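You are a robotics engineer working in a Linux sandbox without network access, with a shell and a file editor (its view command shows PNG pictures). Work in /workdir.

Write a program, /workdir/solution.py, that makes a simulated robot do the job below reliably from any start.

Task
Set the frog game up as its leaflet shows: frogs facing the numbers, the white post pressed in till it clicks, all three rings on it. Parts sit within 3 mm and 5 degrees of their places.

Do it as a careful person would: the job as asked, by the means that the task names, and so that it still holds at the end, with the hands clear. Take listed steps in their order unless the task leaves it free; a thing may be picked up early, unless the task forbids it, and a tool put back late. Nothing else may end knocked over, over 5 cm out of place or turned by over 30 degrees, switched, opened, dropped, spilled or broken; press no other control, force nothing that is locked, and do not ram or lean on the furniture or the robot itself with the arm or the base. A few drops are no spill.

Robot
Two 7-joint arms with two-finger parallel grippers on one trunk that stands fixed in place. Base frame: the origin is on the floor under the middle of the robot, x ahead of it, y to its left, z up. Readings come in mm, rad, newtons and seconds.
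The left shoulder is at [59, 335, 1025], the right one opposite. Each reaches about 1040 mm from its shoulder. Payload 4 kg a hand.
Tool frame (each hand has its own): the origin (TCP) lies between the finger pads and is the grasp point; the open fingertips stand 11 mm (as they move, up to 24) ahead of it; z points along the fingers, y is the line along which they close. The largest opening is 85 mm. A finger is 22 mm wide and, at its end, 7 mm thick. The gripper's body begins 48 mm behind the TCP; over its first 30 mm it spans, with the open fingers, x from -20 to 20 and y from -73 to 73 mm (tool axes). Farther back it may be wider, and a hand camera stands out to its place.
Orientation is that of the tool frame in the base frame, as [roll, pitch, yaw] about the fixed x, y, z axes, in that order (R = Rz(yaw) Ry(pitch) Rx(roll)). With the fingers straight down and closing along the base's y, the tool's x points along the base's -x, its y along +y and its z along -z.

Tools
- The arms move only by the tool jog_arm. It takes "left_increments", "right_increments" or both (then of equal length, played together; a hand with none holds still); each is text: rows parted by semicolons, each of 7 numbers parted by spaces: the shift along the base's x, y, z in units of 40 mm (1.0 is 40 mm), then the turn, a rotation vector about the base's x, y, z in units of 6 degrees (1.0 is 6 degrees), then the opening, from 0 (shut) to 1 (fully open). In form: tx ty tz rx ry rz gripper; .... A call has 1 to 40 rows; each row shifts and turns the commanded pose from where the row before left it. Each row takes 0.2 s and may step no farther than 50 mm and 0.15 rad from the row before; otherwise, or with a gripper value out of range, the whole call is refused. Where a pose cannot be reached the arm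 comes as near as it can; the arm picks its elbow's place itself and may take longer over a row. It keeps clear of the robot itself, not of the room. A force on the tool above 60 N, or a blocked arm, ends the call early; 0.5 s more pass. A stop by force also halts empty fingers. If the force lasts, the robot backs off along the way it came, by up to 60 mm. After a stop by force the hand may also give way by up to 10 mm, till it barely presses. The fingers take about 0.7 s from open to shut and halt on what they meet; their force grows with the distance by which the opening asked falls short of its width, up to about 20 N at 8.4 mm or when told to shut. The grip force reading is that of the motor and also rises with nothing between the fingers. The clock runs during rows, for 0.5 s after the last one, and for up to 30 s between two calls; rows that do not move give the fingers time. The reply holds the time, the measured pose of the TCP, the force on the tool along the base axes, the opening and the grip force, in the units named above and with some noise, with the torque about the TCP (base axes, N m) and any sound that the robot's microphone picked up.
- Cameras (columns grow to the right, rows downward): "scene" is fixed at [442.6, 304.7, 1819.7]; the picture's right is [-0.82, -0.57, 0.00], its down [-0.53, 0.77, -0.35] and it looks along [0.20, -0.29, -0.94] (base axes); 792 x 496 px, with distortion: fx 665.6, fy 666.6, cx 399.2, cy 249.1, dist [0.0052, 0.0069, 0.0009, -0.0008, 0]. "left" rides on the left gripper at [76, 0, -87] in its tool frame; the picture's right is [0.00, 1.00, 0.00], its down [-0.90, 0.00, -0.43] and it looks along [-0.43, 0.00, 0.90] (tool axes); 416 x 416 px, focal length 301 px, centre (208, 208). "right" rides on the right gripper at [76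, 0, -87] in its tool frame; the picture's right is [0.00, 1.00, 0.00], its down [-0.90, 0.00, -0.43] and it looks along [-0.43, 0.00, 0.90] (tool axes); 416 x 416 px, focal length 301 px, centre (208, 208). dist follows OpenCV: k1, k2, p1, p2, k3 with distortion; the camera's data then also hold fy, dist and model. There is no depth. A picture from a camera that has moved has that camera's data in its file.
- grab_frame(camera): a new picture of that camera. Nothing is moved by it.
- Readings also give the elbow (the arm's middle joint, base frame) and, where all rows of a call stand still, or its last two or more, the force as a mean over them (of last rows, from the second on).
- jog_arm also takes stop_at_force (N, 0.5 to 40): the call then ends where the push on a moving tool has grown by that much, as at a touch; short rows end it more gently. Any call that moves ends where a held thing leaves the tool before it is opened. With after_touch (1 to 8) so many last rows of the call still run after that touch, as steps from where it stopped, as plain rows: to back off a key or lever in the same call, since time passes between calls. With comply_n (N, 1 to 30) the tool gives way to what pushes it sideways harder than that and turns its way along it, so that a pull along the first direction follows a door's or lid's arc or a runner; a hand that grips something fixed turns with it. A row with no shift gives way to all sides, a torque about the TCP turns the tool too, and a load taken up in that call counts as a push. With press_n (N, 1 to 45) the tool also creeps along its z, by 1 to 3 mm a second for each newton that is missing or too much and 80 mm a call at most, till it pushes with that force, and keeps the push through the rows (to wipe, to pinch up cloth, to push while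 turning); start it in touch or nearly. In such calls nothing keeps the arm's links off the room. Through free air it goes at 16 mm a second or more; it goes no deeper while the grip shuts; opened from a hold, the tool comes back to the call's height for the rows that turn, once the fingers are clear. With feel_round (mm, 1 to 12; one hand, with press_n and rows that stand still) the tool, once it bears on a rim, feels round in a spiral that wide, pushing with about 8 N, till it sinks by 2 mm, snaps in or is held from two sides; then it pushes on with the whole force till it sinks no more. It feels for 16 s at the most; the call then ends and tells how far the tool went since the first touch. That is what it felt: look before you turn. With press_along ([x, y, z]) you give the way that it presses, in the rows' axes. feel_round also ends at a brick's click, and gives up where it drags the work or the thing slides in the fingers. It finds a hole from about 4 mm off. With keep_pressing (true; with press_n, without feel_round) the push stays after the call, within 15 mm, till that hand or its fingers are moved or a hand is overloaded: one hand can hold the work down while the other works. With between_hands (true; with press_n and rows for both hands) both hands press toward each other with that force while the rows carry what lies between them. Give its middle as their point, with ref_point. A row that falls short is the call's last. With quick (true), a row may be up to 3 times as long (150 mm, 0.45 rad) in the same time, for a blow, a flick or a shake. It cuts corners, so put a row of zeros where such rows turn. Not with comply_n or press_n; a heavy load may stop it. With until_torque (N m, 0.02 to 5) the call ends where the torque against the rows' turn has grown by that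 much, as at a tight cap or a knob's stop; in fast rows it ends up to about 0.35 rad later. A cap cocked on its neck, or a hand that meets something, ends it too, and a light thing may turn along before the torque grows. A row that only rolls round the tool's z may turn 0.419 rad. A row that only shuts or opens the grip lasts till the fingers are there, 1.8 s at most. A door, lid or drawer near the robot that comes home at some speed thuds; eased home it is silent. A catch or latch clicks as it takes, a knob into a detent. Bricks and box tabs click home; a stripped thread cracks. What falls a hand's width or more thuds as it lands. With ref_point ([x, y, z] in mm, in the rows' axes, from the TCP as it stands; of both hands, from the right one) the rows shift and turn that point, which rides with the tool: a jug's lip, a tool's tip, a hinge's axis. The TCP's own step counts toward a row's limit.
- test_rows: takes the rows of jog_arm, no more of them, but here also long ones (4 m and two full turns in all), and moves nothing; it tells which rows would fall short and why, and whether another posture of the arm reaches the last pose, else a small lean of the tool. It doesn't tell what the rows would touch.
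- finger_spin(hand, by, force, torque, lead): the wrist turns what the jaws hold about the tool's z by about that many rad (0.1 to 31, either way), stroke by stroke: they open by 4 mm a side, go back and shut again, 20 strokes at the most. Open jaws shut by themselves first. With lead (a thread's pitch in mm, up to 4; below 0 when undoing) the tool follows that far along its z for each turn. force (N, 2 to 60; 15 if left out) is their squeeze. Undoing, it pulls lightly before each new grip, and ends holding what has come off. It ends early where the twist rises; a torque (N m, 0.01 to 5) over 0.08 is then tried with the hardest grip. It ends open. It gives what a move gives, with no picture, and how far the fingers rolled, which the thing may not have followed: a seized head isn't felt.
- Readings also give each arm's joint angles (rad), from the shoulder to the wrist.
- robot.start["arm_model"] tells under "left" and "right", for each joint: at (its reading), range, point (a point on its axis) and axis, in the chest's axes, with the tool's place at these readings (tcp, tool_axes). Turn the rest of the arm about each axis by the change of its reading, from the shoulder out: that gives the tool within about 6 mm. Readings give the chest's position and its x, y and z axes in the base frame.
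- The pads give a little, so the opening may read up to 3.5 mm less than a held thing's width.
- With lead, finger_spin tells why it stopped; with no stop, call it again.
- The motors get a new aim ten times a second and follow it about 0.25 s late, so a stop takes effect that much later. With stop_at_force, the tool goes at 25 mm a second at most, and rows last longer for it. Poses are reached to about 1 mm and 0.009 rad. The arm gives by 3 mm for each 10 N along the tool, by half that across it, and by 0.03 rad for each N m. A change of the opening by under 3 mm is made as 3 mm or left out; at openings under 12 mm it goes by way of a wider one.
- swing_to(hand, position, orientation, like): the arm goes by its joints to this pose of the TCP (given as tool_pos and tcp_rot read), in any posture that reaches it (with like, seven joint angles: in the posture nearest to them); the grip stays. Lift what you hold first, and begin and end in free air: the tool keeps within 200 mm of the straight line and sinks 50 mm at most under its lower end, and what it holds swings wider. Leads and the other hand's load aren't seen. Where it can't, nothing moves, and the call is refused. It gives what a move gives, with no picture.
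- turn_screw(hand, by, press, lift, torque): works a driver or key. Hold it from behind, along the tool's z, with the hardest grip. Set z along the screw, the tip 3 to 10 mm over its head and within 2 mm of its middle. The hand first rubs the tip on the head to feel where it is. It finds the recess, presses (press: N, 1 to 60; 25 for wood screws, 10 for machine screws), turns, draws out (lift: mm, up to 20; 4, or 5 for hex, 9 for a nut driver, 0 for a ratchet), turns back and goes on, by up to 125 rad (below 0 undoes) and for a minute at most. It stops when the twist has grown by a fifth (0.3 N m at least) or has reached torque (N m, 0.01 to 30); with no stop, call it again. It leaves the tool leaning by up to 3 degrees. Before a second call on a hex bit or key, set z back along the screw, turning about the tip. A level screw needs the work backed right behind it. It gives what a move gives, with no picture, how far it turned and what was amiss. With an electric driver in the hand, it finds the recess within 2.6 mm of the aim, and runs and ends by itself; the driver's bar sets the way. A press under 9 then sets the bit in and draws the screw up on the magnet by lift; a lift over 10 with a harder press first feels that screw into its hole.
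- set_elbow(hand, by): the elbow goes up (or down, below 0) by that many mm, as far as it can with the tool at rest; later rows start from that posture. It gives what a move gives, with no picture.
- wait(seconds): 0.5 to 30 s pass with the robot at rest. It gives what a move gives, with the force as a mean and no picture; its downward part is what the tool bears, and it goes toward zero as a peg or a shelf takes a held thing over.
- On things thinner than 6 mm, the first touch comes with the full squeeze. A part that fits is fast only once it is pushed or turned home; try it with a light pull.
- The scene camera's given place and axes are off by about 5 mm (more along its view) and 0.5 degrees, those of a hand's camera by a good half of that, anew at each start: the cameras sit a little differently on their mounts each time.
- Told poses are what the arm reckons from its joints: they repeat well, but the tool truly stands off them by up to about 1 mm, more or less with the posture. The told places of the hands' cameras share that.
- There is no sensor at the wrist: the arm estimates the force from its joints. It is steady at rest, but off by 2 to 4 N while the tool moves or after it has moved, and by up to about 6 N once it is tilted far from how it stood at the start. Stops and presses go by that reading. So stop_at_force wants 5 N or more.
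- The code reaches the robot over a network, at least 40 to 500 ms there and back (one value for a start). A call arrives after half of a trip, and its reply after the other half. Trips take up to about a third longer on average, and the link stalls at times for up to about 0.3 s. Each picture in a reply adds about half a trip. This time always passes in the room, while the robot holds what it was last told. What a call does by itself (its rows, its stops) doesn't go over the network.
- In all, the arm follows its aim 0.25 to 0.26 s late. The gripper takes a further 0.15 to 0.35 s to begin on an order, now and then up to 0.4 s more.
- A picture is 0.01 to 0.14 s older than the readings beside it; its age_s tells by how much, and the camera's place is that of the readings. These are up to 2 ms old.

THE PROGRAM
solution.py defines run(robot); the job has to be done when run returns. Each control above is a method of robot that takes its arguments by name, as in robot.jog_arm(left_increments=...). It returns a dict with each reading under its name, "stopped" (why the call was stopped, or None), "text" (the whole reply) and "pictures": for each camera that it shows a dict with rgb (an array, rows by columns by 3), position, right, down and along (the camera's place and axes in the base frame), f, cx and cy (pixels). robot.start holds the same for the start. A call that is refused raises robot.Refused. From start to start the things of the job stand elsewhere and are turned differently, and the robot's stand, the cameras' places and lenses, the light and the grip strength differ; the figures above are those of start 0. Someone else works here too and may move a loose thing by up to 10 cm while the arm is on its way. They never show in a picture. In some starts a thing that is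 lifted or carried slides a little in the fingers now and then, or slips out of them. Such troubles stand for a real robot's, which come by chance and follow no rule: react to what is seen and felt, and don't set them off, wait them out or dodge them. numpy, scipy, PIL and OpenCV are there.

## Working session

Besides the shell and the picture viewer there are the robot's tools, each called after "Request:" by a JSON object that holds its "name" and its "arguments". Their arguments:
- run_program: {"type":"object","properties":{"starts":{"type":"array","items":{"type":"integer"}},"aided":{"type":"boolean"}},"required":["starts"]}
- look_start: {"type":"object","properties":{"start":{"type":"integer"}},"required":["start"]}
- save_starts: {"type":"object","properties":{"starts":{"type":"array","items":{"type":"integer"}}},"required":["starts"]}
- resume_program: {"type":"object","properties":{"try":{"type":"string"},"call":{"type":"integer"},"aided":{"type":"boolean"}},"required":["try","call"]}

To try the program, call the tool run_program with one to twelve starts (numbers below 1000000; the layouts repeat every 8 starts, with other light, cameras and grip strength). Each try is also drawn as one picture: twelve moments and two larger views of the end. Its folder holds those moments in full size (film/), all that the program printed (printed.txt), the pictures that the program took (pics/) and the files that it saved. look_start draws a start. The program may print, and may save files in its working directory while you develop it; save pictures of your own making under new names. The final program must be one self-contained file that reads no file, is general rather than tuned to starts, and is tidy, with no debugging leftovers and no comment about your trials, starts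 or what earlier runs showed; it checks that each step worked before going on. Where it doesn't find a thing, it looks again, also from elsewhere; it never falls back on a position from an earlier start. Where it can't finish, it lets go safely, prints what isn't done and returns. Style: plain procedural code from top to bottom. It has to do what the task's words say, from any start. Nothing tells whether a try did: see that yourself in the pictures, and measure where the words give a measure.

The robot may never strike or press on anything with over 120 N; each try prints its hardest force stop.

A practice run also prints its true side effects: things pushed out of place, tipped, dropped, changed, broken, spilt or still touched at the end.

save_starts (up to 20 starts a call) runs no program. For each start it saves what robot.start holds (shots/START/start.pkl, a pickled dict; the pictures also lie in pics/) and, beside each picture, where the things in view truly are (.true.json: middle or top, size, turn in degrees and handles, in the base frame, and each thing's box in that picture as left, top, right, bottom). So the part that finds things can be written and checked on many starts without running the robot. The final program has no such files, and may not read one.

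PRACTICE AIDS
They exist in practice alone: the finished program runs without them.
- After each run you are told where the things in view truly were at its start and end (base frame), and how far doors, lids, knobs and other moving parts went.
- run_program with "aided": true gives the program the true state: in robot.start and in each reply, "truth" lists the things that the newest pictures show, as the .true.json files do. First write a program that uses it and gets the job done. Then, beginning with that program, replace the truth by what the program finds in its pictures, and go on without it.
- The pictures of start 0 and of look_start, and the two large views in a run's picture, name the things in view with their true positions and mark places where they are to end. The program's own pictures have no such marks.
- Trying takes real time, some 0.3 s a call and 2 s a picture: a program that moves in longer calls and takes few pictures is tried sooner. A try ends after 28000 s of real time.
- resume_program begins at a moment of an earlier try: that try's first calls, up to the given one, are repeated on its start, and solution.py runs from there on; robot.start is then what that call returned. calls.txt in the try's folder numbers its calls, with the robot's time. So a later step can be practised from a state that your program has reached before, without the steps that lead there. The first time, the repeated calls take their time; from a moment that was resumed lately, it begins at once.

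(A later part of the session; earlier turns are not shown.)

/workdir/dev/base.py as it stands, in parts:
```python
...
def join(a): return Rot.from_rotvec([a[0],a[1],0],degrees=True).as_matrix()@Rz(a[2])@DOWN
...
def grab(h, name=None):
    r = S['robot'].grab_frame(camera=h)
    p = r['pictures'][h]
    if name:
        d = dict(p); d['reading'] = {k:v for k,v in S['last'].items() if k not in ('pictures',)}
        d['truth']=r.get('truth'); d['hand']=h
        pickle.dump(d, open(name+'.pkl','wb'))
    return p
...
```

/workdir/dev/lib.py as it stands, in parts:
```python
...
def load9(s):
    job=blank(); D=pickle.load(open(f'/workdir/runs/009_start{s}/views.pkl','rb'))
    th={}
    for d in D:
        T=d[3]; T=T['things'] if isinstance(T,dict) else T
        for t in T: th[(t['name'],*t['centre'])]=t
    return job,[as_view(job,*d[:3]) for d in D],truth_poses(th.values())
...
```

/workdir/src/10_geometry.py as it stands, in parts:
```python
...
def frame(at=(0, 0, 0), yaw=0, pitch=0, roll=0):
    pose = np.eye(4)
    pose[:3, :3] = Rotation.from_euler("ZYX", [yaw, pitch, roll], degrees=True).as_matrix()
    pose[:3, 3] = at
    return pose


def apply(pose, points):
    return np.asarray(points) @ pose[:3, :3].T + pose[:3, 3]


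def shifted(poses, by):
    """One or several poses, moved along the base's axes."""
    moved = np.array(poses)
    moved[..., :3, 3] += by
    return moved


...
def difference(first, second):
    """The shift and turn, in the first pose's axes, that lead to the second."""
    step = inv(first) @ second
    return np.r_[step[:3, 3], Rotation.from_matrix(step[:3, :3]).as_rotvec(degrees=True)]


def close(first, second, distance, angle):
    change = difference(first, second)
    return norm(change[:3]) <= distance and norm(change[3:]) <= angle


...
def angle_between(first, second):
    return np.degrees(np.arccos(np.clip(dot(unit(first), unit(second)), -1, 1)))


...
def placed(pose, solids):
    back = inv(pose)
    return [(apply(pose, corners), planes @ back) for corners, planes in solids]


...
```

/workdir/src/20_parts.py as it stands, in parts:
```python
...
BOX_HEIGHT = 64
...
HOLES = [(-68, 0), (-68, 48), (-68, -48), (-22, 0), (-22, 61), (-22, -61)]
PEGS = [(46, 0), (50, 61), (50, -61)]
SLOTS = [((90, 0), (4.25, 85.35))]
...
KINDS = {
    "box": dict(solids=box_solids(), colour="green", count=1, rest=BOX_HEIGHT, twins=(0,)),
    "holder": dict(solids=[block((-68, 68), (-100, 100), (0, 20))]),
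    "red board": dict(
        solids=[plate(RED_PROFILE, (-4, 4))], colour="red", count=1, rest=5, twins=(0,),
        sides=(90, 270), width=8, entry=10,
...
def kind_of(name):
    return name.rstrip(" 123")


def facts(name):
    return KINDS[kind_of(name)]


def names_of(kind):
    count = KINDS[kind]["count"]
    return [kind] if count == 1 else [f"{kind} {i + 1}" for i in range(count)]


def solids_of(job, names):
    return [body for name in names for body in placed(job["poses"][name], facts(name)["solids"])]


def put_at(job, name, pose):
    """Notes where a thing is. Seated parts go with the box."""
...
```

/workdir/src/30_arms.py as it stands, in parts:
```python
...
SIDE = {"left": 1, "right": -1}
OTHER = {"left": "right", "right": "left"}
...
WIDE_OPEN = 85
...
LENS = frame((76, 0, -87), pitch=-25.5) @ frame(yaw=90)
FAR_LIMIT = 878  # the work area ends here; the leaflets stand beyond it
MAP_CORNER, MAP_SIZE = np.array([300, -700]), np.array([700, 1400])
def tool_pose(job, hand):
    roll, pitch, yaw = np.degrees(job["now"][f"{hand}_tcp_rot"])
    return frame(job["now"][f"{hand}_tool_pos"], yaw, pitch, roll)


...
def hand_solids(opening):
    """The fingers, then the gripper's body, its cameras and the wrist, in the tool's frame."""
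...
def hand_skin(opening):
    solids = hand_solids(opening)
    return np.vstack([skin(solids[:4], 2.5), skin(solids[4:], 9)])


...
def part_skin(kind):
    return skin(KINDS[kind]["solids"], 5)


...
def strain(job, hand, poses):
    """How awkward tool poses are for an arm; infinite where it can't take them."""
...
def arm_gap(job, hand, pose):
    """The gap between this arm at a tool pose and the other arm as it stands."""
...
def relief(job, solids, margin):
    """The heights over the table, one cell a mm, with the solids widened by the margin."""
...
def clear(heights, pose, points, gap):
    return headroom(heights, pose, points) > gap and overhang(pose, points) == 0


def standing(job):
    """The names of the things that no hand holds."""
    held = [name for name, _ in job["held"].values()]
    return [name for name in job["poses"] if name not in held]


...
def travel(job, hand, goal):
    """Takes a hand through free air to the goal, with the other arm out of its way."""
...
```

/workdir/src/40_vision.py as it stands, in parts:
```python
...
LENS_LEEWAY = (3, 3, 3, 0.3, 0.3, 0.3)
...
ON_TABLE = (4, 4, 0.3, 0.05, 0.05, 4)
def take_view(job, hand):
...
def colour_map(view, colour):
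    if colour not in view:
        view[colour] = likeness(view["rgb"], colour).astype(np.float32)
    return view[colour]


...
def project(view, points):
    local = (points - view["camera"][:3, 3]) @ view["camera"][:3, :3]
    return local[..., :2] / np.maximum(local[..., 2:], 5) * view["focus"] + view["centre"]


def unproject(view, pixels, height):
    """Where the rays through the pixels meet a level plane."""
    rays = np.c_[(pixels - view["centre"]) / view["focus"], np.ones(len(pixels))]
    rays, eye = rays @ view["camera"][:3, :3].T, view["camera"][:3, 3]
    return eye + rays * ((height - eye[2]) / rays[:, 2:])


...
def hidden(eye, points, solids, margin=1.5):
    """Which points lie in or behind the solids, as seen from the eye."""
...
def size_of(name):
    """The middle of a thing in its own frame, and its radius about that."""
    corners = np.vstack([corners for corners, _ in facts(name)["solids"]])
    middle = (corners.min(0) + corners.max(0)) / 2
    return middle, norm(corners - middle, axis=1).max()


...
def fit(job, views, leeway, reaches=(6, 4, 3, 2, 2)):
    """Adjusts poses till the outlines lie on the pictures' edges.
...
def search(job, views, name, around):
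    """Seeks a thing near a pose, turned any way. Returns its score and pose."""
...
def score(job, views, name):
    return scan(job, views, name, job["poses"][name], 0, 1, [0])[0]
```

View /workdir/v/a.png

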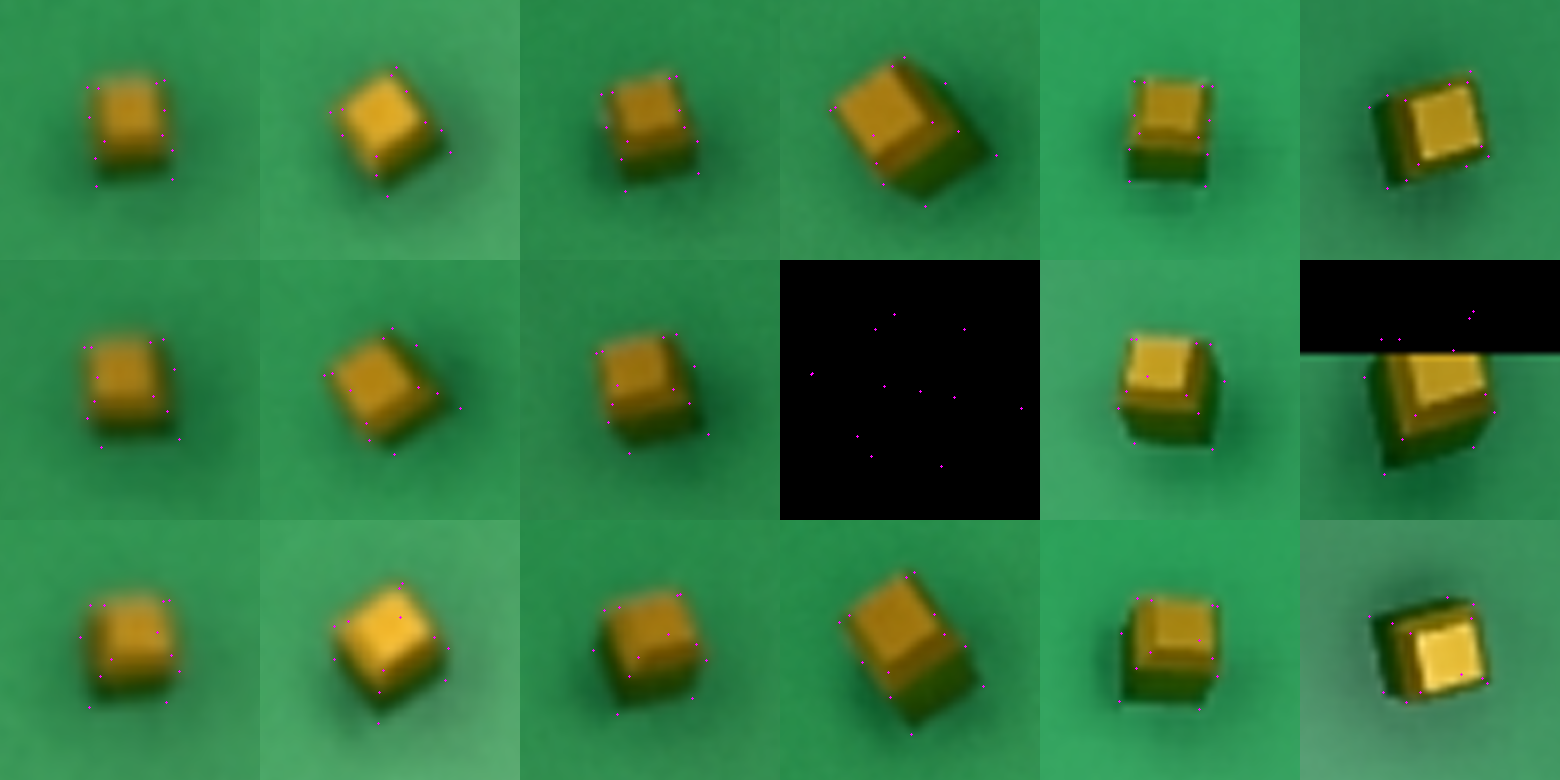

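```bash
cd /workdir && sed -i 's/PEGS = \[(46, 0), (50, 61), (50, -61)\]/PEGS = [(46, 0), (50, 58), (50, -58)]/' src/20_parts.py && git init -q . 2>/dev/null; printf 'runs\nshots\nv\npics\nstart0\n' > .gitignore
mv src/50_plan.py src/60_plan.py
cat > src/50_find.py <<'E'
# ---------------------------------------------------------------- finding things

WORK_AREA = ((470, -560), (FAR_LIMIT - 8, 490))
GOOD_SCORE = 0.42


def bearing(azimuth, tilt):
    """The direction that leans by the tilt off the vertical, toward the azimuth."""
    return frame(yaw=azimuth, pitch=tilt)[:3, 2]


def heading(pose):
    return np.degrees(np.arctan2(pose[1, 0], pose[0, 0]))


def upright(job, name, pose):
    """The pose, set level on the table."""
    return frame((*pose[:2, 3], job["table"] + facts(name)["rest"]), heading(pose))


@lru_cache(None)
def stances(distance):
    """Tool poses from which the camera has the origin a little above its picture's middle."""
    angles = product(range(0, 360, 15), range(5, 80, 10), range(0, 360, 20))
    return np.array([frame(yaw=azimuth, pitch=tilt) @ frame((0, 0, distance), spin, roll=172)
                     for azimuth, tilt, spin in angles]) @ inv(LENS)


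def viewpoint(job, hand, points, toward, distance, seen_through=()):
    """A free pose from which the camera sees the points from about the given direction."""
    middle = points.mean(0)
    poses = shifted(stances(distance), middle)
    eyes = (poses @ LENS)[:, :3, 3]
    costs = strain(job, hand, poses) + (angle_between(eyes - middle, toward) / 15) ** 2
    costs += angle_between(poses[:, :3, 0], tool_pose(job, hand)[:3, 0]) / 90
    heights = relief(job, solids_of(job, job["poses"]), 10)
    in_front = solids_of(job, [name for name in job["poses"] if name not in seen_through])
    busy = OTHER[hand] in job["held"]
    if busy:
        in_front += placed(tool_pose(job, OTHER[hand]), hand_solids(30))
    best = (np.inf, None)
    for i in np.argsort(costs):
        if costs[i] >= best[0]:
            break
        if clear(heights, poses[i], hand_skin(WIDE_OPEN), 15) and (
                not busy or arm_gap(job, hand, poses[i]) > 15):
            cost = costs[i] + 10 * hidden(eyes[i], points, in_front, 0).mean()
            best = min(best, (cost, i))
    if best[1] is None:
        raise RuntimeError(f"the {hand} hand has no place to look from")
    return poses[best[1]]


def look(job, hand, points, toward, distance, seen_through=()):
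    job["opening"][hand] = WIDE_OPEN
    travel(job, hand, viewpoint(job, hand, np.array(points), toward, distance, seen_through))
    return take_view(job, hand)


def sweep(job, azimuth, tilt):
    """Pictures of the whole work area."""
    return [look(job, hand, [(670, y * SIDE[hand], job["table"])],
                 bearing(180 - azimuth * SIDE[hand], tilt), 400)
            for hand, y in product(SIDE, (370, 220, 60))]


def patches(job, view, kind):
    """Poses for a kind of part at the patches of its colour that no known thing explains."""
    mask = (colour_map(view, KINDS[kind]["colour"]) > 0.5).astype(np.uint8)
    for corners, _ in view["hands"] + solids_of(job, set(job["poses"]) - {"holder"}):
        if apply(inv(view["camera"]), corners)[:, 2].max() > 5:
            hull = cv2.convexHull(np.round(project(view, corners)).astype(np.int32))
            cv2.polylines(cv2.fillConvexPoly(mask, hull, 0), [hull], True, 0, 5)
    _, _, sizes, middles = cv2.connectedComponentsWithStats(cv2.morphologyEx(
        mask, cv2.MORPH_CLOSE, np.ones((5, 5))))
    middle, radius = size_of(kind)
    rest = job["table"] + KINDS[kind]["rest"]
    spots = unproject(view, middles[1:], rest + max(middle[2], 0))
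    ranges = norm(spots - view["camera"][:3, 3], axis=1)
    extents = sizes[1:, 2:4].max(1) * ranges / view["focus"]
    return [frame((*spot[:2], rest)) for spot, extent, area in zip(spots, extents, sizes[1:, 4])
            if extent > 0.7 * radius and area > 25 and in_work_area(spot)]


def in_work_area(spot):
    return np.all((spot[:2] > WORK_AREA[0]) & (spot[:2] < WORK_AREA[1]))


def missing(job, kind):
    return [name for name in names_of(kind) if name not in job["poses"]]


def seek(job, views, kinds):
    """Notes the missing things of these kinds that the views show, the clearest first."""
    tried, finds = [], []
    while any(missing(job, kind) for kind in kinds):
        for kind, view in product([kind for kind in kinds if missing(job, kind)], views):
            for seed in patches(job, view, kind):
                if not any(kind == old and close(seed, spot, size_of(kind)[1] / 2, 1)
                           for old, spot in tried):
                    tried.append((kind, seed))
                    finds.append((*search(job, views, missing(job, kind)[0], seed), kind))
        finds = [(value, pose, kind) for value, pose, kind in finds
                 if value > GOOD_SCORE and missing(job, kind) and vacant(job, kind, pose)]
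        if not finds:
            return
        _, pose, kind = max(finds, key=lambda find: find[0])
        name = missing(job, kind)[0]
        put_at(job, name, pose)
        fit(job, views, {name: ON_TABLE})


def vacant(job, kind, pose):
    """Whether a part could stand at the pose beside the known things."""
    heights = relief(job, solids_of(job, set(standing(job)) - {"holder"}), 0)
    points = apply(pose, part_skin(kind))
    cells = np.clip(np.round(points[:, :2] - MAP_CORNER).astype(int), 0, MAP_SIZE - 1)
    return np.mean(heights[cells[:, 0], cells[:, 1]] > job["table"] + 1) < 0.25


def calibrate(job, views):
    """Measures the table's height and how the cameras sit on the hands, from views of the box."""
    middle = [apply(job["poses"]["box"], (-10, 0, 0))]
    for hand, (azimuth, tilt, distance) in product(SIDE, [(0, 45, 300), (70, 40, 290), (0, 5, 260)]):
        views.append(look(job, hand, middle, bearing(180 - azimuth * SIDE[hand], tilt), distance))
    leeway = dict(box=(5, 5, 10, 0.02, 0.02, 3), left=LENS_LEEWAY, right=LENS_LEEWAY)
    fit(job, views, leeway, (10, 8, 6, 4, 3, 2, 2))
    job["table"] = job["poses"]["box"][2, 3] - BOX_HEIGHT
E
cat > dev/t.py <<'E'
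exec(open('dev/lib.py').read())
for s in map(int,sys.argv[1:]):
    job,V,P=load9(s); t=time.time(); print('start',s)
    seek(job,V[:4],['box']); 
    fit(job,V[:4],dict(box=(5,5,.5,.02,.02,3),left=LENS_LEEWAY,right=LENS_LEEWAY),(10,8,6,4,3,2,2))
    for kinds in (['red board','blue board'],['big frog','small frog','spinner','bridge','ring'],['post']):
        seek(job,V,kinds); print(round(time.time()-t),end=' ')
    for n,T in job['poses'].items():
        k=kind_of(n); d=min((difference(P[m]@frame(yaw=w),T) for m in names_of(k) if m in P for w in KINDS[k]['twins']),key=lambda d:norm(d[:3])+.1*abs(d[5]))
        print('%s %.2f (%.1f %.1f %.0f);'%(n,score(job,V,n),*d[[0,1,5]]),end=' ')
    print('MISSING',[m for k in KINDS if k!='holder' for m in missing(job,k)])
E
python3 dev/t.py 1 6 & python3 dev/t.py 3 9 > /tmp/o2; wait; cat /tmp/o2
```

```text
Still running in the background as job /tmp/bash_jobs.1000/b7713c8cb781 (pid 2340).
```

```bash
cd /workdir && kill -- -$(cat /tmp/bash_jobs.1000/b7713c8cb781/pid); cat /tmp/bash_jobs.1000/b7713c8cb781/stdout /tmp/bash_jobs.1000/b7713c8cb781/stderr /tmp/o2; export OMP_NUM_THREADS=1 OPENBLAS_NUM_THREADS=1
cat > dev/t.py <<'E'
exec(open('dev/lib.py').read())
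job,V,P=load9(1)
job['poses']['box']=P['box']
for k in ['red board','blue board','big frog','small frog','spinner','bridge','ring','post']:
    print(k,[len(patches(job,v,k)) for v in V],end=' '); t=time.time(); r=search(job,V,names_of(k)[0],P[names_of(k)[0]]); print(r[0],time.time()-t)
E
timeout 200 python3 dev/t.py
```

```text
red board [0, 0, 1, 1, 1, 1, 0, 0] 0.5879684223652769 4.188472270965576
blue board [0, 0, 2, 2, 2, 2, 0, 1] 0.6400120832915639 2.360421895980835
big frog [5, 7, 4, 6, 3, 3, 4, 4] 0.6883303672327911 1.4435880184173584
small frog [7, 7, 4, 7, 3, 3, 7, 8] 0.6658160256257207 1.1635942459106445
spinner [7, 8, 4, 8, 2, 3, 7, 8] 0.5363024503467555 0.3321235179901123
bridge [7, 7, 4, 6, 3, 3, 7, 8] 0.7581696335004431 0.4241018295288086
ring [8, 7, 4, 7, 4, 4, 8, 9] 0.6894398805593536 0.07094407081604004
post [1, 0, 3, 5, 4, 5, 0, 1] 0.34692356025888976 0.06075286865234375
```

```bash
cd /workdir && sed -i '1i import os\nos.environ["OMP_NUM_THREADS"]=os.environ["OPENBLAS_NUM_THREADS"]="1"' dev/lib.py && cat > dev/t.py <<'E'
exec(open('dev/lib.py').read())
cv2.setNumThreads(1)
for s in map(int,sys.argv[1:]):
    job,V,P=load9(s); t=time.time(); print('start',s)
    seek(job,V[:4],['box']);  print(round(time.time()-t),end=' ',flush=True)
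    fit(job,V[:4],dict(box=(5,5,.5,.02,.02,3),left=LENS_LEEWAY,right=LENS_LEEWAY),(10,8,6,4,3,2,2))
    for kinds in (['red board','blue board'],['big frog','small frog','spinner','bridge','ring'],['post']):
        seek(job,V,kinds); print(round(time.time()-t),end=' ',flush=True)
    for n,T in job['poses'].items():
        k=kind_of(n); d=min((difference(P[m]@frame(yaw=w),T) for m in names_of(k) if m in P for w in KINDS[k]['twins']),key=lambda d:norm(d[:3])+.1*abs(d[5]))
        print('%s %.2f (%.1f %.1f %.0f);'%(n,score(job,V,n),*d[[0,1,5]]),end=' ')
    print('MISSING',[m for k in KINDS if k!='holder' for m in missing(job,k)],flush=True)
E
timeout 300 python3 dev/t.py 1 6 & timeout 300 python3 dev/t.py 3 9 > /tmp/o2; wait; cat /tmp/o2
```

```text
start 1
9 25 165 165 box 0.77 (2.0 -1.2 0); blue board 1 0.66 (1.5 -0.5 -0); blue board 2 0.60 (1.8 -1.2 -0); red board 0.61 (2.1 -1.1 -0); bridge 1 0.81 (2.0 -1.2 1); ring 1 0.78 (2.5 0.4 2); big frog 0.79 (1.6 0.7 -0); bridge 2 0.75 (-1.4 -0.6 1); small frog 1 0.76 (2.0 1.1 -1); ring 2 0.74 (1.8 0.5 -3); ring 3 0.71 (1.8 0.1 6); small frog 2 0.68 (1.9 0.2 0); spinner 0.61 (-1.4 -1.0 0); MISSING ['post']
start 6
10 45 start 3
9 45 177 178 box 0.78 (-0.7 1.8 -0); blue board 1 0.66 (-0.4 1.8 0); red board 0.70 (-0.5 2.5 0); blue board 2 0.63 (-0.6 1.7 0); ring 1 0.74 (0.5 2.2 1); bridge 1 0.77 (0.8 -1.2 0); big frog 0.73 (-0.0 1.7 0); ring 2 0.68 (0.5 1.6 -2); bridge 2 0.71 (1.7 -1.8 1); ring 3 0.70 (134.6 -619.1 2); small frog 1 0.64 (-0.6 1.5 0); small frog 2 0.61 (-0.8 1.3 -0); spinner 0.49 (0.4 1.4 -1); MISSING ['post']
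start 9
10 30 
```

```bash
cd /workdir && cat > dev/dbg.py <<'E'
import pickle,time
TR={'frog game box':'box','red back board':'red board','blue side board':'blue board','brass bridge':'bridge','big brass frog':'big frog','small brass frog':'small frog','paddle spinner':'spinner','throwing ring':'ring','white ring post':'post'}
def truth_poses(things):
    P={};n={}
    for t in things:
        k=TR.get(t['name'])
        if not k: continue
        n[k]=n.get(k,0)+1; name=names_of(k)[n[k]-1]
        z={'box':t['foot_top_z'][0]+64,'spinner':t['centre'][2]}.get(k,t['foot_top_z'][0])
        T=frame((*t['centre'][:2],z),t['yaw']+90)
        if 'frog' in k: T=T@frame((2.0 if 'big' in k else 1.3,0,0))
        if k=='box': T=T@frame((1,0,0))
        P[name]=T
    if 'red board' in P: P['holder']=P['red board']@frame((-52,0,-5))
    return P
def show(T): return '(%.1f %.1f %.1f | %.1f %.1f %.1f)'%(*T[:3,3],*Rotation.from_matrix(T[:3,:3]).as_euler('ZYX',degrees=True))
def f6(v): return '['+' '.join('%.2f'%x for x in v)+']'
E
cat > dev/e7.py <<'E'
def run(robot):
    job=dict(robot=robot,now=robot.start,shoulder={h:np.array([59,335*SIDE[h],1025.]) for h in SIDE},table=740,poses={},seated={},held={},opening={'left':85,'right':85},lenses={h:np.eye(4) for h in SIDE},gains={})
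    out=[]; grab=robot.grab_frame
    class R:
        def __getattr__(s,n): return getattr(robot,n)
        def grab_frame(s,camera):
            r=grab(camera=camera); out.append((camera,r['pictures'][camera],{k:v for k,v in job['now'].items() if k not in('pictures','truth','text')},r.get('truth'))); return r
    job['robot']=R()
    views=sweep(job,0,25)
    th={}
    for d in out:
        for t in d[3]: th[(t['name'],*t['centre'])]=t
    job['poses']['box']=truth_poses(th.values())['box']
    t=time.time(); calibrate(job,views); print(show(job['poses']['box']),[f6(difference(np.eye(4),job['lenses'][h])) for h in SIDE],round(time.time()-t),job['now']['t'])
    job['poses']=truth_poses(th.values())
    sweep(job,70,30)
    pickle.dump(out,open('views.pkl','wb'))
E
cat src/*.py dev/dbg.py dev/e7.py > solution.py
```

```text
(no output)
```

Request:
{"name": "run_program", "arguments": {"starts": [0,1,2,3,4,5,6,7], "aided": true}}

```text
start 0: the program crashed; ended at 179 s after 43 calls; force stops 0; side effects: none; picture: runs/010_start0/film.png
truly, at the start (base frame, mm): frog game box middle [739.0, -10.0, 786.0], turned -85.0 degrees; red back board middle [719.0, -281.0, 804.0], turned -86.0 degrees; blue side board middle [666.0, -265.0, 791.0], turned -86.0 degrees; brass bridge middle [539.0, -161.0, 761.0], turned -116.0 degrees; blue side board middle [614.0, -269.0, 791.0], turned -86.0 degrees; brass bridge middle [673.0, -435.0, 761.0], turned -55.0 degrees; big brass frog middle [755.0, 268.0, 772.0], turned -59.0 degrees; small brass frog middle [746.0, 349.0, 763.0], turned -65.0 degrees; small brass frog middle [744.0, 158.0, 763.0], turned -100.0 degrees; paddle spinner middle [553.0, 141.0, 755.0], turned -110.0 degrees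; throwing ring middle [686.0, 356.0, 744.0], turned -78.0 degrees; throwing ring middle [659.0, 258.0, 744.0], turned -94.0 degrees; throwing ring middle [589.0, 54.0, 744.0], turned -71.0 degrees; white ring post middle [633.0, -367.0, 775.0], turned -86.0 degrees; board holder middle [667.0, -285.0, 750.0], turned -86.0 degrees
truly, at the end (base frame, mm): frog game box middle [739.0, -10.0, 786.0], turned -85.0 degrees; red back board middle [719.0, -281.0, 804.0], turned -86.0 degrees; blue side board middle [666.0, -265.0, 791.0], turned -86.0 degrees; brass bridge middle [539.0, -161.0, 761.0], turned -116.0 degrees; blue side board middle [614.0, -269.0, 791.0], turned -86.0 degrees; brass bridge middle [673.0, -435.0, 761.0], turned -55.0 degrees; big brass frog middle [755.0, 268.0, 772.0], turned -59.0 degrees; small brass frog middle [746.0, 349.0, 763.0], turned -65.0 degrees; small brass frog middle [744.0, 158.0, 763.0], turned -100.0 degrees; paddle spinner middle [553.0, 141.0, 755.0], turned -110.0 degrees; throwing ring middle [686.0, 356.0, 744.0], turned -78.0 degrees; throwing ring middle [659.0, 258.0, 744.0], turned -94.0 degrees; throwing ring middle [589.0, 54.0, 744.0], turned -71.0 degrees; white ring post middle [633.0, -367.0, 775.0], turned -86.0 degrees; board holder middle [667.0, -285.0, 750.0], turned -86.0 degrees; frog game leaflet middle [989.0, 200.0, 873.0], turned -90.0 degrees
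(739.8 -9.9 804.1 | 5.5 0.0 0.0) ['[-2.08 0.45 2.72 0.14 -0.01 -0.02]', '[-0.63 -0.85 -0.30 0.06 0.09 0.01]'] 42 173.5
Traceback (most recent call last):
  File "solution.py", line 1055, in run
    sweep(job,70,30)
    ~~~~~^^^^^^^^^^^
  File "solution.py", line 899, in sweep
    return [look(job, hand, [(670, y * SIDE[hand], job["table"])],
            ~~~~^^^^^^^^^^^^^^^^^^^^^^^^^^^^^^^^^^^^^^^^^^^^^^^^^^
  File "solution.py", line 893, in look
    travel(job, hand, viewpoint(job, hand, np.array(points), toward, distance, seen_through))
    ~~~~~~^^^^^^^^^^^^^^^^^^^^^^^^^^^^^^^^^^^^^^^^^^^^^^^^^^^^^^^^^^^^^^^^^^^^^^^^^^^^^^^^^^^
  File "solution.py", line 505, in travel
    raise RuntimeError(f"the {hand} hand did not get through ({stopped})")
RuntimeError: the left hand did not get through (None)

start 1: the program crashed; ended at 169 s after 42 calls; force stops 0; side effects: none; picture: runs/010_start1/film.png
truly, at the start (base frame, mm): frog game box middle [719.0, -14.0, 786.0], turned -69.0 degrees; red back board middle [745.0, -269.0, 804.0], turned -69.0 degrees; blue side board middle [690.0, -269.0, 791.0], turned -69.0 degrees; brass bridge middle [547.0, -154.0, 761.0], turned -99.0 degrees; blue side board middle [641.0, -287.0, 791.0], turned -69.0 degrees; brass bridge middle [545.0, -352.0, 761.0], turned -74.0 degrees; big brass frog middle [782.0, 205.0, 772.0], turned -90.0 degrees; small brass frog middle [764.0, 274.0, 763.0], turned -80.0 degrees; small brass frog middle [711.0, 158.0, 763.0], turned -99.0 degrees; paddle spinner middle [632.0, 358.0, 755.0], turned -100.0 degrees; throwing ring middle [710.0, 297.0, 744.0], turned -72.0 degrees; throwing ring middle [638.0, 274.0, 744.0], turned -128.0 degrees; throwing ring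 middle [563.0, 193.0, 744.0], turned -76.0 degrees; white ring post middle [688.0, -377.0, 775.0], turned -69.0 degrees
truly, at the end (base frame, mm): frog game box middle [719.0, -14.0, 786.0], turned -69.0 degrees; red back board middle [745.0, -269.0, 804.0], turned -69.0 degrees; blue side board middle [690.0, -269.0, 791.0], turned -69.0 degrees; brass bridge middle [547.0, -154.0, 761.0], turned -99.0 degrees; blue side board middle [641.0, -287.0, 791.0], turned -69.0 degrees; brass bridge middle [545.0, -352.0, 761.0], turned -74.0 degrees; big brass frog middle [782.0, 205.0, 772.0], turned -90.0 degrees; small brass frog middle [764.0, 274.0, 763.0], turned -80.0 degrees; small brass frog middle [711.0, 158.0, 763.0], turned -99.0 degrees; throwing ring middle [563.0, 193.0, 744.0], turned -76.0 degrees; white ring post middle [688.0, -377.0, 775.0], turned -69.0 degrees; board holder middle [697.0, -288.0, 750.0], turned -69.0 degrees; frog game leaflet middle [989.0, 200.0, 873.0], turned -90.0 degrees; cane mill leaflet middle [991.0, -240.0, 873.0], turned 90.0 degrees
(720.3 -15.0 804.3 | 21.3 0.0 -0.0) ['[2.71 1.05 4.41 -0.19 0.15 -0.18]', '[-0.78 2.68 -3.07 -0.03 -0.13 -0.11]'] 41 164.5
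Traceback (most recent call last):
  File "solution.py", line 1055, in run
    sweep(job,70,30)
    ~~~~~^^^^^^^^^^^
  File "solution.py", line 899, in sweep
    return [look(job, hand, [(670, y * SIDE[hand], job["table"])],
            ~~~~^^^^^^^^^^^^^^^^^^^^^^^^^^^^^^^^^^^^^^^^^^^^^^^^^^
  File "solution.py", line 893, in look
    travel(job, hand, viewpoint(job, hand, np.array(points), toward, distance, seen_through))
    ~~~~~~^^^^^^^^^^^^^^^^^^^^^^^^^^^^^^^^^^^^^^^^^^^^^^^^^^^^^^^^^^^^^^^^^^^^^^^^^^^^^^^^^^^
  File "solution.py", line 505, in travel
    raise RuntimeError(f"the {hand} hand did not get through ({stopped})")
RuntimeError: the left hand did not get through (None)

start 2: the program crashed; ended at 185 s after 42 calls; force stops 0; side effects: none; picture: runs/010_start2/film.png
truly, at the start (base frame, mm): frog game box middle [739.0, -4.0, 786.0], turned -83.0 degrees; red back board middle [763.0, -293.0, 804.0], turned -90.0 degrees; blue side board middle [711.0, -274.0, 791.0], turned -90.0 degrees; brass bridge middle [537.0, -134.0, 761.0], turned -73.0 degrees; blue side board middle [659.0, -274.0, 791.0], turned -90.0 degrees; brass bridge middle [584.0, -387.0, 761.0], turned -75.0 degrees; big brass frog middle [727.0, 239.0, 772.0], turned -91.0 degrees; small brass frog middle [766.0, 322.0, 763.0], turned -95.0 degrees; small brass frog middle [830.0, 187.0, 763.0], turned -65.0 degrees; paddle spinner middle [528.0, 221.0, 755.0], turned -91.0 degrees; throwing ring middle [592.0, 315.0, 744.0], turned -88.0 degrees; throwing ring middle [636.0, 267.0, 744.0], turned -82.0 degrees; throwing ring middle [603.0, 175.0, 744.0], turned -62.0 degrees; white ring post middle [671.0, -374.0, 775.0], turned -90.0 degrees
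truly, at the end (base frame, mm): frog game box middle [739.0, -4.0, 786.0], turned -83.0 degrees; red back board middle [763.0, -293.0, 804.0], turned -90.0 degrees; blue side board middle [711.0, -274.0, 791.0], turned -90.0 degrees; brass bridge middle [537.0, -134.0, 761.0], turned -73.0 degrees; blue side board middle [659.0, -274.0, 791.0], turned -90.0 degrees; brass bridge middle [584.0, -387.0, 761.0], turned -75.0 degrees; big brass frog middle [727.0, 239.0, 772.0], turned -91.0 degrees; small brass frog middle [766.0, 322.0, 763.0], turned -95.0 degrees; small brass frog middle [830.0, 187.0, 763.0], turned -65.0 degrees; paddle spinner middle [528.0, 221.0, 755.0], turned -91.0 degrees; throwing ring middle [592.0, 315.0, 744.0], turned -88.0 degrees; throwing ring middle [636.0, 267.0, 744.0], turned -82.0 degrees; throwing ring middle [603.0, 175.0, 744.0], turned -62.0 degrees; white ring post middle [671.0, -374.0, 775.0], turned -90.0 degrees; frog game leaflet middle [972.0, 199.0, 873.0], turned -89.0 degrees; board holder middle [711.0, -294.0, 750.0], turned -90.0 degrees
(739.6 -3.3 804.3 | 6.8 -0.0 0.0) ['[-0.69 1.72 -1.08 0.06 0.06 0.07]', '[-0.89 -1.90 -4.76 0.04 0.00 -0.03]'] 46 179.1
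Traceback (most recent call last):
  File "solution.py", line 1055, in run
    sweep(job,70,30)
    ~~~~~^^^^^^^^^^^
  File "solution.py", line 899, in sweep
    return [look(job, hand, [(670, y * SIDE[hand], job["table"])],
            ~~~~^^^^^^^^^^^^^^^^^^^^^^^^^^^^^^^^^^^^^^^^^^^^^^^^^^
  File "solution.py", line 893, in look
    travel(job, hand, viewpoint(job, hand, np.array(points), toward, distance, seen_through))
    ~~~~~~^^^^^^^^^^^^^^^^^^^^^^^^^^^^^^^^^^^^^^^^^^^^^^^^^^^^^^^^^^^^^^^^^^^^^^^^^^^^^^^^^^^
  File "solution.py", line 505, in travel
    raise RuntimeError(f"the {hand} hand did not get through ({stopped})")
RuntimeError: the left hand did not get through (None)

start 3: the program crashed; ended at 169 s after 42 calls; force stops 0; side effects: none; picture: runs/010_start3/film.png
truly, at the start (base frame, mm): frog game box middle [740.0, -11.0, 786.0], turned -95.0 degrees; red back board middle [722.0, -279.0, 804.0], turned -80.0 degrees; blue side board middle [667.0, -268.0, 791.0], turned -80.0 degrees; brass bridge middle [539.0, -203.0, 761.0], turned -115.0 degrees; blue side board middle [616.0, -277.0, 791.0], turned -80.0 degrees; brass bridge middle [542.0, -357.0, 761.0], turned -96.0 degrees; big brass frog middle [720.0, 248.0, 772.0], turned -52.0 degrees; small brass frog middle [783.0, 371.0, 763.0], turned -76.0 degrees; small brass frog middle [703.0, 155.0, 763.0], turned -112.0 degrees; paddle spinner middle [550.0, 237.0, 755.0], turned -79.0 degrees; throwing ring middle [678.0, 358.0, 744.0], turned -97.0 degrees; throwing ring middle [547.0, 172.0, 744.0], turned -84.0 degrees; throwing ring middle [581.0, 88.0, 744.0], turned -52.0 degrees; white ring post middle [645.0, -374.0, 775.0], turned -80.0 degrees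; board holder middle [671.0, -288.0, 750.0], turned -80.0 degrees
truly, at the end (base frame, mm): frog game box middle [740.0, -11.0, 786.0], turned -95.0 degrees; red back board middle [722.0, -279.0, 804.0], turned -80.0 degrees; blue side board middle [667.0, -268.0, 791.0], turned -80.0 degrees; brass bridge middle [539.0, -203.0, 761.0], turned -115.0 degrees; blue side board middle [616.0, -277.0, 791.0], turned -80.0 degrees; brass bridge middle [542.0, -357.0, 761.0], turned -96.0 degrees; big brass frog middle [720.0, 248.0, 772.0], turned -52.0 degrees; small brass frog middle [783.0, 371.0, 763.0], turned -76.0 degrees; small brass frog middle [703.0, 155.0, 763.0], turned -112.0 degrees; paddle spinner middle [550.0, 237.0, 755.0], turned -79.0 degrees; throwing ring middle [678.0, 358.0, 744.0], turned -97.0 degrees; throwing ring middle [547.0, 172.0, 744.0], turned -84.0 degrees; throwing ring middle [581.0, 88.0, 744.0], turned -52.0 degrees; white ring post middle [645.0, -374.0, 775.0], turned -80.0 degrees; board holder middle [671.0, -288.0, 750.0], turned -80.0 degrees; frog game leaflet middle [996.0, 202.0, 873.0], turned -90.0 degrees
(740.8 -10.4 804.1 | -5.1 -0.0 0.0) ['[-0.91 -1.40 1.48 0.05 0.45 -0.10]', '[0.98 0.03 -1.24 0.15 0.19 -0.17]'] 41 163.6
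Traceback (most recent call last):
  File "solution.py", line 1055, in run
    sweep(job,70,30)
    ~~~~~^^^^^^^^^^^
  File "solution.py", line 899, in sweep
    return [look(job, hand, [(670, y * SIDE[hand], job["table"])],
            ~~~~^^^^^^^^^^^^^^^^^^^^^^^^^^^^^^^^^^^^^^^^^^^^^^^^^^
  File "solution.py", line 893, in look
    travel(job, hand, viewpoint(job, hand, np.array(points), toward, distance, seen_through))
    ~~~~~~^^^^^^^^^^^^^^^^^^^^^^^^^^^^^^^^^^^^^^^^^^^^^^^^^^^^^^^^^^^^^^^^^^^^^^^^^^^^^^^^^^^
  File "solution.py", line 505, in travel
    raise RuntimeError(f"the {hand} hand did not get through ({stopped})")
RuntimeError: the left hand did not get through (None)

start 4: the program crashed; ended at 180 s after 42 calls; force stops 0; side effects: none; picture: runs/010_start4/film.png
truly, at the start (base frame, mm): frog game box middle [737.0, -10.0, 786.0], turned -89.0 degrees; red back board middle [746.0, -278.0, 804.0], turned -105.0 degrees; blue side board middle [702.0, -245.0, 791.0], turned -105.0 degrees; brass bridge middle [559.0, -220.0, 761.0], turned -71.0 degrees; blue side board middle [651.0, -231.0, 791.0], turned -105.0 degrees; brass bridge middle [537.0, -330.0, 761.0], turned -111.0 degrees; big brass frog middle [720.0, 247.0, 772.0], turned -103.0 degrees; small brass frog middle [777.0, 374.0, 763.0], turned -102.0 degrees; small brass frog middle [710.0, 172.0, 763.0], turned -94.0 degrees; paddle spinner middle [602.0, 208.0, 755.0], turned -82.0 degrees; throwing ring middle [621.0, 345.0, 744.0], turned -107.0 degrees; throwing ring middle [617.0, 271.0, 744.0], turned -103.0 degrees; throwing ring middle [525.0, 80.0, 744.0], turned -96.0 degrees; white ring post middle [636.0, -330.0, 775.0], turned -105.0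 degrees; board holder middle [696.0, -264.0, 750.0], turned -105.0 degrees
truly, at the end (base frame, mm): frog game box middle [737.0, -10.0, 786.0], turned -89.0 degrees; red back board middle [746.0, -278.0, 804.0], turned -105.0 degrees; blue side board middle [702.0, -245.0, 791.0], turned -105.0 degrees; brass bridge middle [559.0, -220.0, 761.0], turned -71.0 degrees; blue side board middle [651.0, -231.0, 791.0], turned -105.0 degrees; brass bridge middle [537.0, -330.0, 761.0], turned -111.0 degrees; big brass frog middle [720.0, 247.0, 772.0], turned -103.0 degrees; small brass frog middle [777.0, 374.0, 763.0], turned -102.0 degrees; small brass frog middle [710.0, 172.0, 763.0], turned -94.0 degrees; paddle spinner middle [602.0, 208.0, 755.0], turned -82.0 degrees; throwing ring middle [621.0, 345.0, 744.0], turned -107.0 degrees; throwing ring middle [617.0, 271.0, 744.0], turned -103.0 degrees; throwing ring middle [525.0, 80.0, 744.0], turned -96.0 degrees; white ring post middle [636.0, -330.0, 775.0], turned -105.0 degrees; board holder middle [696.0, -264.0, 750.0], turned -105.0 degrees; frog game leaflet middle [1020.0, 198.0, 873.0], turned -88.0 degrees
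(737.8 -9.4 804.4 | 0.9 -0.0 0.0) ['[-1.84 -2.18 -0.23 0.18 0.16 0.13]', '[-0.88 -2.31 -2.42 -0.00 0.36 -0.39]'] 43 174.6
Traceback (most recent call last):
  File "solution.py", line 1055, in run
    sweep(job,70,30)
    ~~~~~^^^^^^^^^^^
  File "solution.py", line 899, in sweep
    return [look(job, hand, [(670, y * SIDE[hand], job["table"])],
            ~~~~^^^^^^^^^^^^^^^^^^^^^^^^^^^^^^^^^^^^^^^^^^^^^^^^^^
  File "solution.py", line 893, in look
    travel(job, hand, viewpoint(job, hand, np.array(points), toward, distance, seen_through))
    ~~~~~~^^^^^^^^^^^^^^^^^^^^^^^^^^^^^^^^^^^^^^^^^^^^^^^^^^^^^^^^^^^^^^^^^^^^^^^^^^^^^^^^^^^
  File "solution.py", line 505, in travel
    raise RuntimeError(f"the {hand} hand did not get through ({stopped})")
RuntimeError: the left hand did not get through (None)

start 5: the program crashed; ended at 186 s after 44 calls; force stops 0; side effects: none; picture: runs/010_start5/film.png
truly, at the start (base frame, mm): frog game box middle [745.0, -21.0, 786.0], turned -73.0 degrees; red back board middle [764.0, -278.0, 804.0], turned -67.0 degrees; blue side board middle [708.0, -280.0, 791.0], turned -67.0 degrees; brass bridge middle [569.0, -227.0, 761.0], turned -93.0 degrees; blue side board middle [660.0, -300.0, 791.0], turned -67.0 degrees; brass bridge middle [526.0, -309.0, 761.0], turned -103.0 degrees; big brass frog middle [747.0, 261.0, 772.0], turned -70.0 degrees; small brass frog middle [727.0, 367.0, 763.0], turned -78.0 degrees; small brass frog middle [738.0, 163.0, 763.0], turned -61.0 degrees; paddle spinner middle [662.0, 223.0, 755.0], turned -80.0 degrees; throwing ring middle [671.0, 386.0, 744.0], turned -74.0 degrees; throwing ring middle [646.0, 292.0, 744.0], turned -109.0 degrees; throwing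 ring middle [549.0, 170.0, 744.0], turned -69.0 degrees; white ring post middle [711.0, -387.0, 775.0], turned -67.0 degrees; short lantern candle middle [625.0, -620.0, 771.0], turned -90.0 degrees; brass roof knob middle [640.0, -540.0, 752.0], turned -90.0 degrees
truly, at the end (base frame, mm): frog game box middle [745.0, -21.0, 786.0], turned -73.0 degrees; red back board middle [764.0, -278.0, 804.0], turned -67.0 degrees; blue side board middle [708.0, -280.0, 791.0], turned -67.0 degrees; brass bridge middle [569.0, -227.0, 761.0], turned -93.0 degrees; blue side board middle [660.0, -300.0, 791.0], turned -67.0 degrees; brass bridge middle [526.0, -309.0, 761.0], turned -103.0 degrees; big brass frog middle [747.0, 261.0, 772.0], turned -70.0 degrees; small brass frog middle [727.0, 367.0, 763.0], turned -78.0 degrees; small brass frog middle [738.0, 163.0, 763.0], turned -61.0 degrees; paddle spinner middle [662.0, 223.0, 755.0], turned -80.0 degrees; throwing ring middle [671.0, 386.0, 744.0], turned -74.0 degrees; throwing ring middle [646.0, 292.0, 744.0], turned -109.0 degrees; throwing ring middle [549.0, 170.0, 744.0], turned -69.0 degrees; white ring post middle [711.0, -387.0, 775.0], turned -67.0 degrees; board holder middle [716.0, -298.0, 750.0], turned -67.0 degrees; frog game leaflet middle [990.0, 202.0, 873.0], turned -91.0 degrees
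(745.9 -21.3 804.2 | 16.5 0.0 -0.0) ['[-0.88 -1.01 -0.64 -0.14 -0.08 0.11]', '[-1.40 -2.29 -1.73 0.08 0.03 0.20]'] 40 181.1
Traceback (most recent call last):
  File "solution.py", line 1055, in run
    sweep(job,70,30)
    ~~~~~^^^^^^^^^^^
  File "solution.py", line 899, in sweep
    return [look(job, hand, [(670, y * SIDE[hand], job["table"])],
            ~~~~^^^^^^^^^^^^^^^^^^^^^^^^^^^^^^^^^^^^^^^^^^^^^^^^^^
  File "solution.py", line 893, in look
    travel(job, hand, viewpoint(job, hand, np.array(points), toward, distance, seen_through))
    ~~~~~~^^^^^^^^^^^^^^^^^^^^^^^^^^^^^^^^^^^^^^^^^^^^^^^^^^^^^^^^^^^^^^^^^^^^^^^^^^^^^^^^^^^
  File "solution.py", line 505, in travel
    raise RuntimeError(f"the {hand} hand did not get through ({stopped})")
RuntimeError: the left hand did not get through (None)

start 6: the program crashed; ended at 211 s after 47 calls; force stops 0; side effects: none; picture: runs/010_start6/film.png
truly, at the start (base frame, mm): frog game box middle [739.0, -33.0, 786.0], turned -70.0 degrees; red back board middle [791.0, -358.0, 804.0], turned -123.0 degrees; blue side board middle [758.0, -314.0, 791.0], turned -123.0 degrees; brass bridge middle [551.0, -183.0, 761.0], turned -114.0 degrees; blue side board middle [714.0, -286.0, 791.0], turned -123.0 degrees; brass bridge middle [600.0, -260.0, 761.0], turned -123.0 degrees; big brass frog middle [741.0, 253.0, 772.0], turned -104.0 degrees; small brass frog middle [696.0, 344.0, 763.0], turned -72.0 degrees; small brass frog middle [758.0, 148.0, 763.0], turned -87.0 degrees; paddle spinner middle [615.0, 208.0, 755.0], turned -98.0 degrees; throwing ring middle [608.0, 309.0, 744.0], turned -69.0 degrees; throwing ring middle [707.0, 157.0, 744.0], turned -77.0 degrees; throwing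 ring middle [565.0, 91.0, 744.0], turned -114.0 degrees; white ring post middle [670.0, -376.0, 775.0], turned -123.0 degrees; short lantern candle middle [625.0, -620.0, 771.0], turned -90.0 degrees
truly, at the end (base frame, mm): frog game box middle [739.0, -33.0, 786.0], turned -70.0 degrees; red back board middle [791.0, -358.0, 804.0], turned -123.0 degrees; blue side board middle [758.0, -314.0, 791.0], turned -123.0 degrees; brass bridge middle [551.0, -183.0, 761.0], turned -114.0 degrees; blue side board middle [714.0, -286.0, 791.0], turned -123.0 degrees; brass bridge middle [600.0, -260.0, 761.0], turned -123.0 degrees; big brass frog middle [741.0, 253.0, 772.0], turned -104.0 degrees; small brass frog middle [696.0, 344.0, 763.0], turned -72.0 degrees; small brass frog middle [758.0, 148.0, 763.0], turned -87.0 degrees; paddle spinner middle [615.0, 208.0, 755.0], turned -98.0 degrees; throwing ring middle [608.0, 309.0, 744.0], turned -69.0 degrees; throwing ring middle [707.0, 157.0, 744.0], turned -77.0 degrees; throwing ring middle [565.0, 91.0, 744.0], turned -114.0 degrees; white ring post middle [670.0, -376.0, 775.0], turned -123.0 degrees; board holder middle [747.0, -330.0, 750.0], turned -123.0 degrees; frog game leaflet middle [986.0, 203.0, 873.0], turned -90.0 degrees
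(739.3 -31.0 804.8 | 19.9 -0.0 0.0) ['[1.72 0.82 2.21 0.11 0.32 -0.02]', '[-0.32 -1.18 1.16 0.06 -0.08 0.18]'] 45 205.8
Traceback (most recent call last):
  File "solution.py", line 1055, in run
    sweep(job,70,30)
    ~~~~~^^^^^^^^^^^
  File "solution.py", line 899, in sweep
    return [look(job, hand, [(670, y * SIDE[hand], job["table"])],
            ~~~~^^^^^^^^^^^^^^^^^^^^^^^^^^^^^^^^^^^^^^^^^^^^^^^^^^
  File "solution.py", line 893, in look
    travel(job, hand, viewpoint(job, hand, np.array(points), toward, distance, seen_through))
    ~~~~~~^^^^^^^^^^^^^^^^^^^^^^^^^^^^^^^^^^^^^^^^^^^^^^^^^^^^^^^^^^^^^^^^^^^^^^^^^^^^^^^^^^^
  File "solution.py", line 505, in travel
    raise RuntimeError(f"the {hand} hand did not get through ({stopped})")
RuntimeError: the left hand did not get through (None)

start 7: the program crashed; ended at 169 s after 43 calls; force stops 0; side effects: none; picture: runs/010_start7/film.png
truly, at the start (base frame, mm): frog game box middle [768.0, -8.0, 786.0], turned -91.0 degrees; red back board middle [768.0, -321.0, 804.0], turned -80.0 degrees; blue side board middle [713.0, -310.0, 791.0], turned -80.0 degrees; brass bridge middle [573.0, -211.0, 761.0], turned -121.0 degrees; blue side board middle [662.0, -319.0, 791.0], turned -80.0 degrees; brass bridge middle [547.0, -382.0, 761.0], turned -67.0 degrees; big brass frog middle [779.0, 273.0, 772.0], turned -78.0 degrees; small brass frog middle [716.0, 391.0, 763.0], turned -85.0 degrees; small brass frog middle [613.0, 47.0, 763.0], turned -62.0 degrees; paddle spinner middle [636.0, 202.0, 755.0], turned -70.0 degrees; throwing ring middle [652.0, 382.0, 744.0], turned -76.0 degrees; throwing ring middle [697.0, 245.0, 744.0], turned -55.0 degrees; throwing ring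 middle [555.0, 191.0, 744.0], turned -66.0 degrees; white ring post middle [691.0, -416.0, 775.0], turned -80.0 degrees
truly, at the end (base frame, mm): frog game box middle [768.0, -8.0, 786.0], turned -91.0 degrees; red back board middle [768.0, -321.0, 804.0], turned -80.0 degrees; blue side board middle [713.0, -310.0, 791.0], turned -80.0 degrees; brass bridge middle [573.0, -211.0, 761.0], turned -121.0 degrees; blue side board middle [662.0, -319.0, 791.0], turned -80.0 degrees; brass bridge middle [547.0, -382.0, 761.0], turned -67.0 degrees; big brass frog middle [779.0, 273.0, 772.0], turned -78.0 degrees; small brass frog middle [716.0, 391.0, 763.0], turned -85.0 degrees; small brass frog middle [613.0, 47.0, 763.0], turned -62.0 degrees; paddle spinner middle [636.0, 202.0, 755.0], turned -70.0 degrees; throwing ring middle [652.0, 382.0, 744.0], turned -76.0 degrees; throwing ring middle [697.0, 245.0, 744.0], turned -55.0 degrees; throwing ring middle [555.0, 191.0, 744.0], turned -66.0 degrees; white ring post middle [691.0, -416.0, 775.0], turned -80.0 degrees; frog game leaflet middle [992.0, 198.0, 873.0], turned -89.0 degrees; board holder middle [717.0, -330.0, 750.0], turned -80.0 degrees
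(769.4 -7.8 804.7 | -0.8 -0.0 0.0) ['[1.07 0.04 4.71 0.03 -0.16 -0.51]', '[-1.96 -0.76 -3.36 -0.04 0.13 0.05]'] 42 163.8
Traceback (most recent call last):
  File "solution.py", line 1055, in run
    sweep(job,70,30)
    ~~~~~^^^^^^^^^^^
  File "solution.py", line 899, in sweep
    return [look(job, hand, [(670, y * SIDE[hand], job["table"])],
            ~~~~^^^^^^^^^^^^^^^^^^^^^^^^^^^^^^^^^^^^^^^^^^^^^^^^^^
  File "solution.py", line 893, in look
    travel(job, hand, viewpoint(job, hand, np.array(points), toward, distance, seen_through))
    ~~~~~~^^^^^^^^^^^^^^^^^^^^^^^^^^^^^^^^^^^^^^^^^^^^^^^^^^^^^^^^^^^^^^^^^^^^^^^^^^^^^^^^^^^
  File "solution.py", line 505, in travel
    raise RuntimeError(f"the {hand} hand did not get through ({stopped})")
RuntimeError: the left hand did not get through (None)
```

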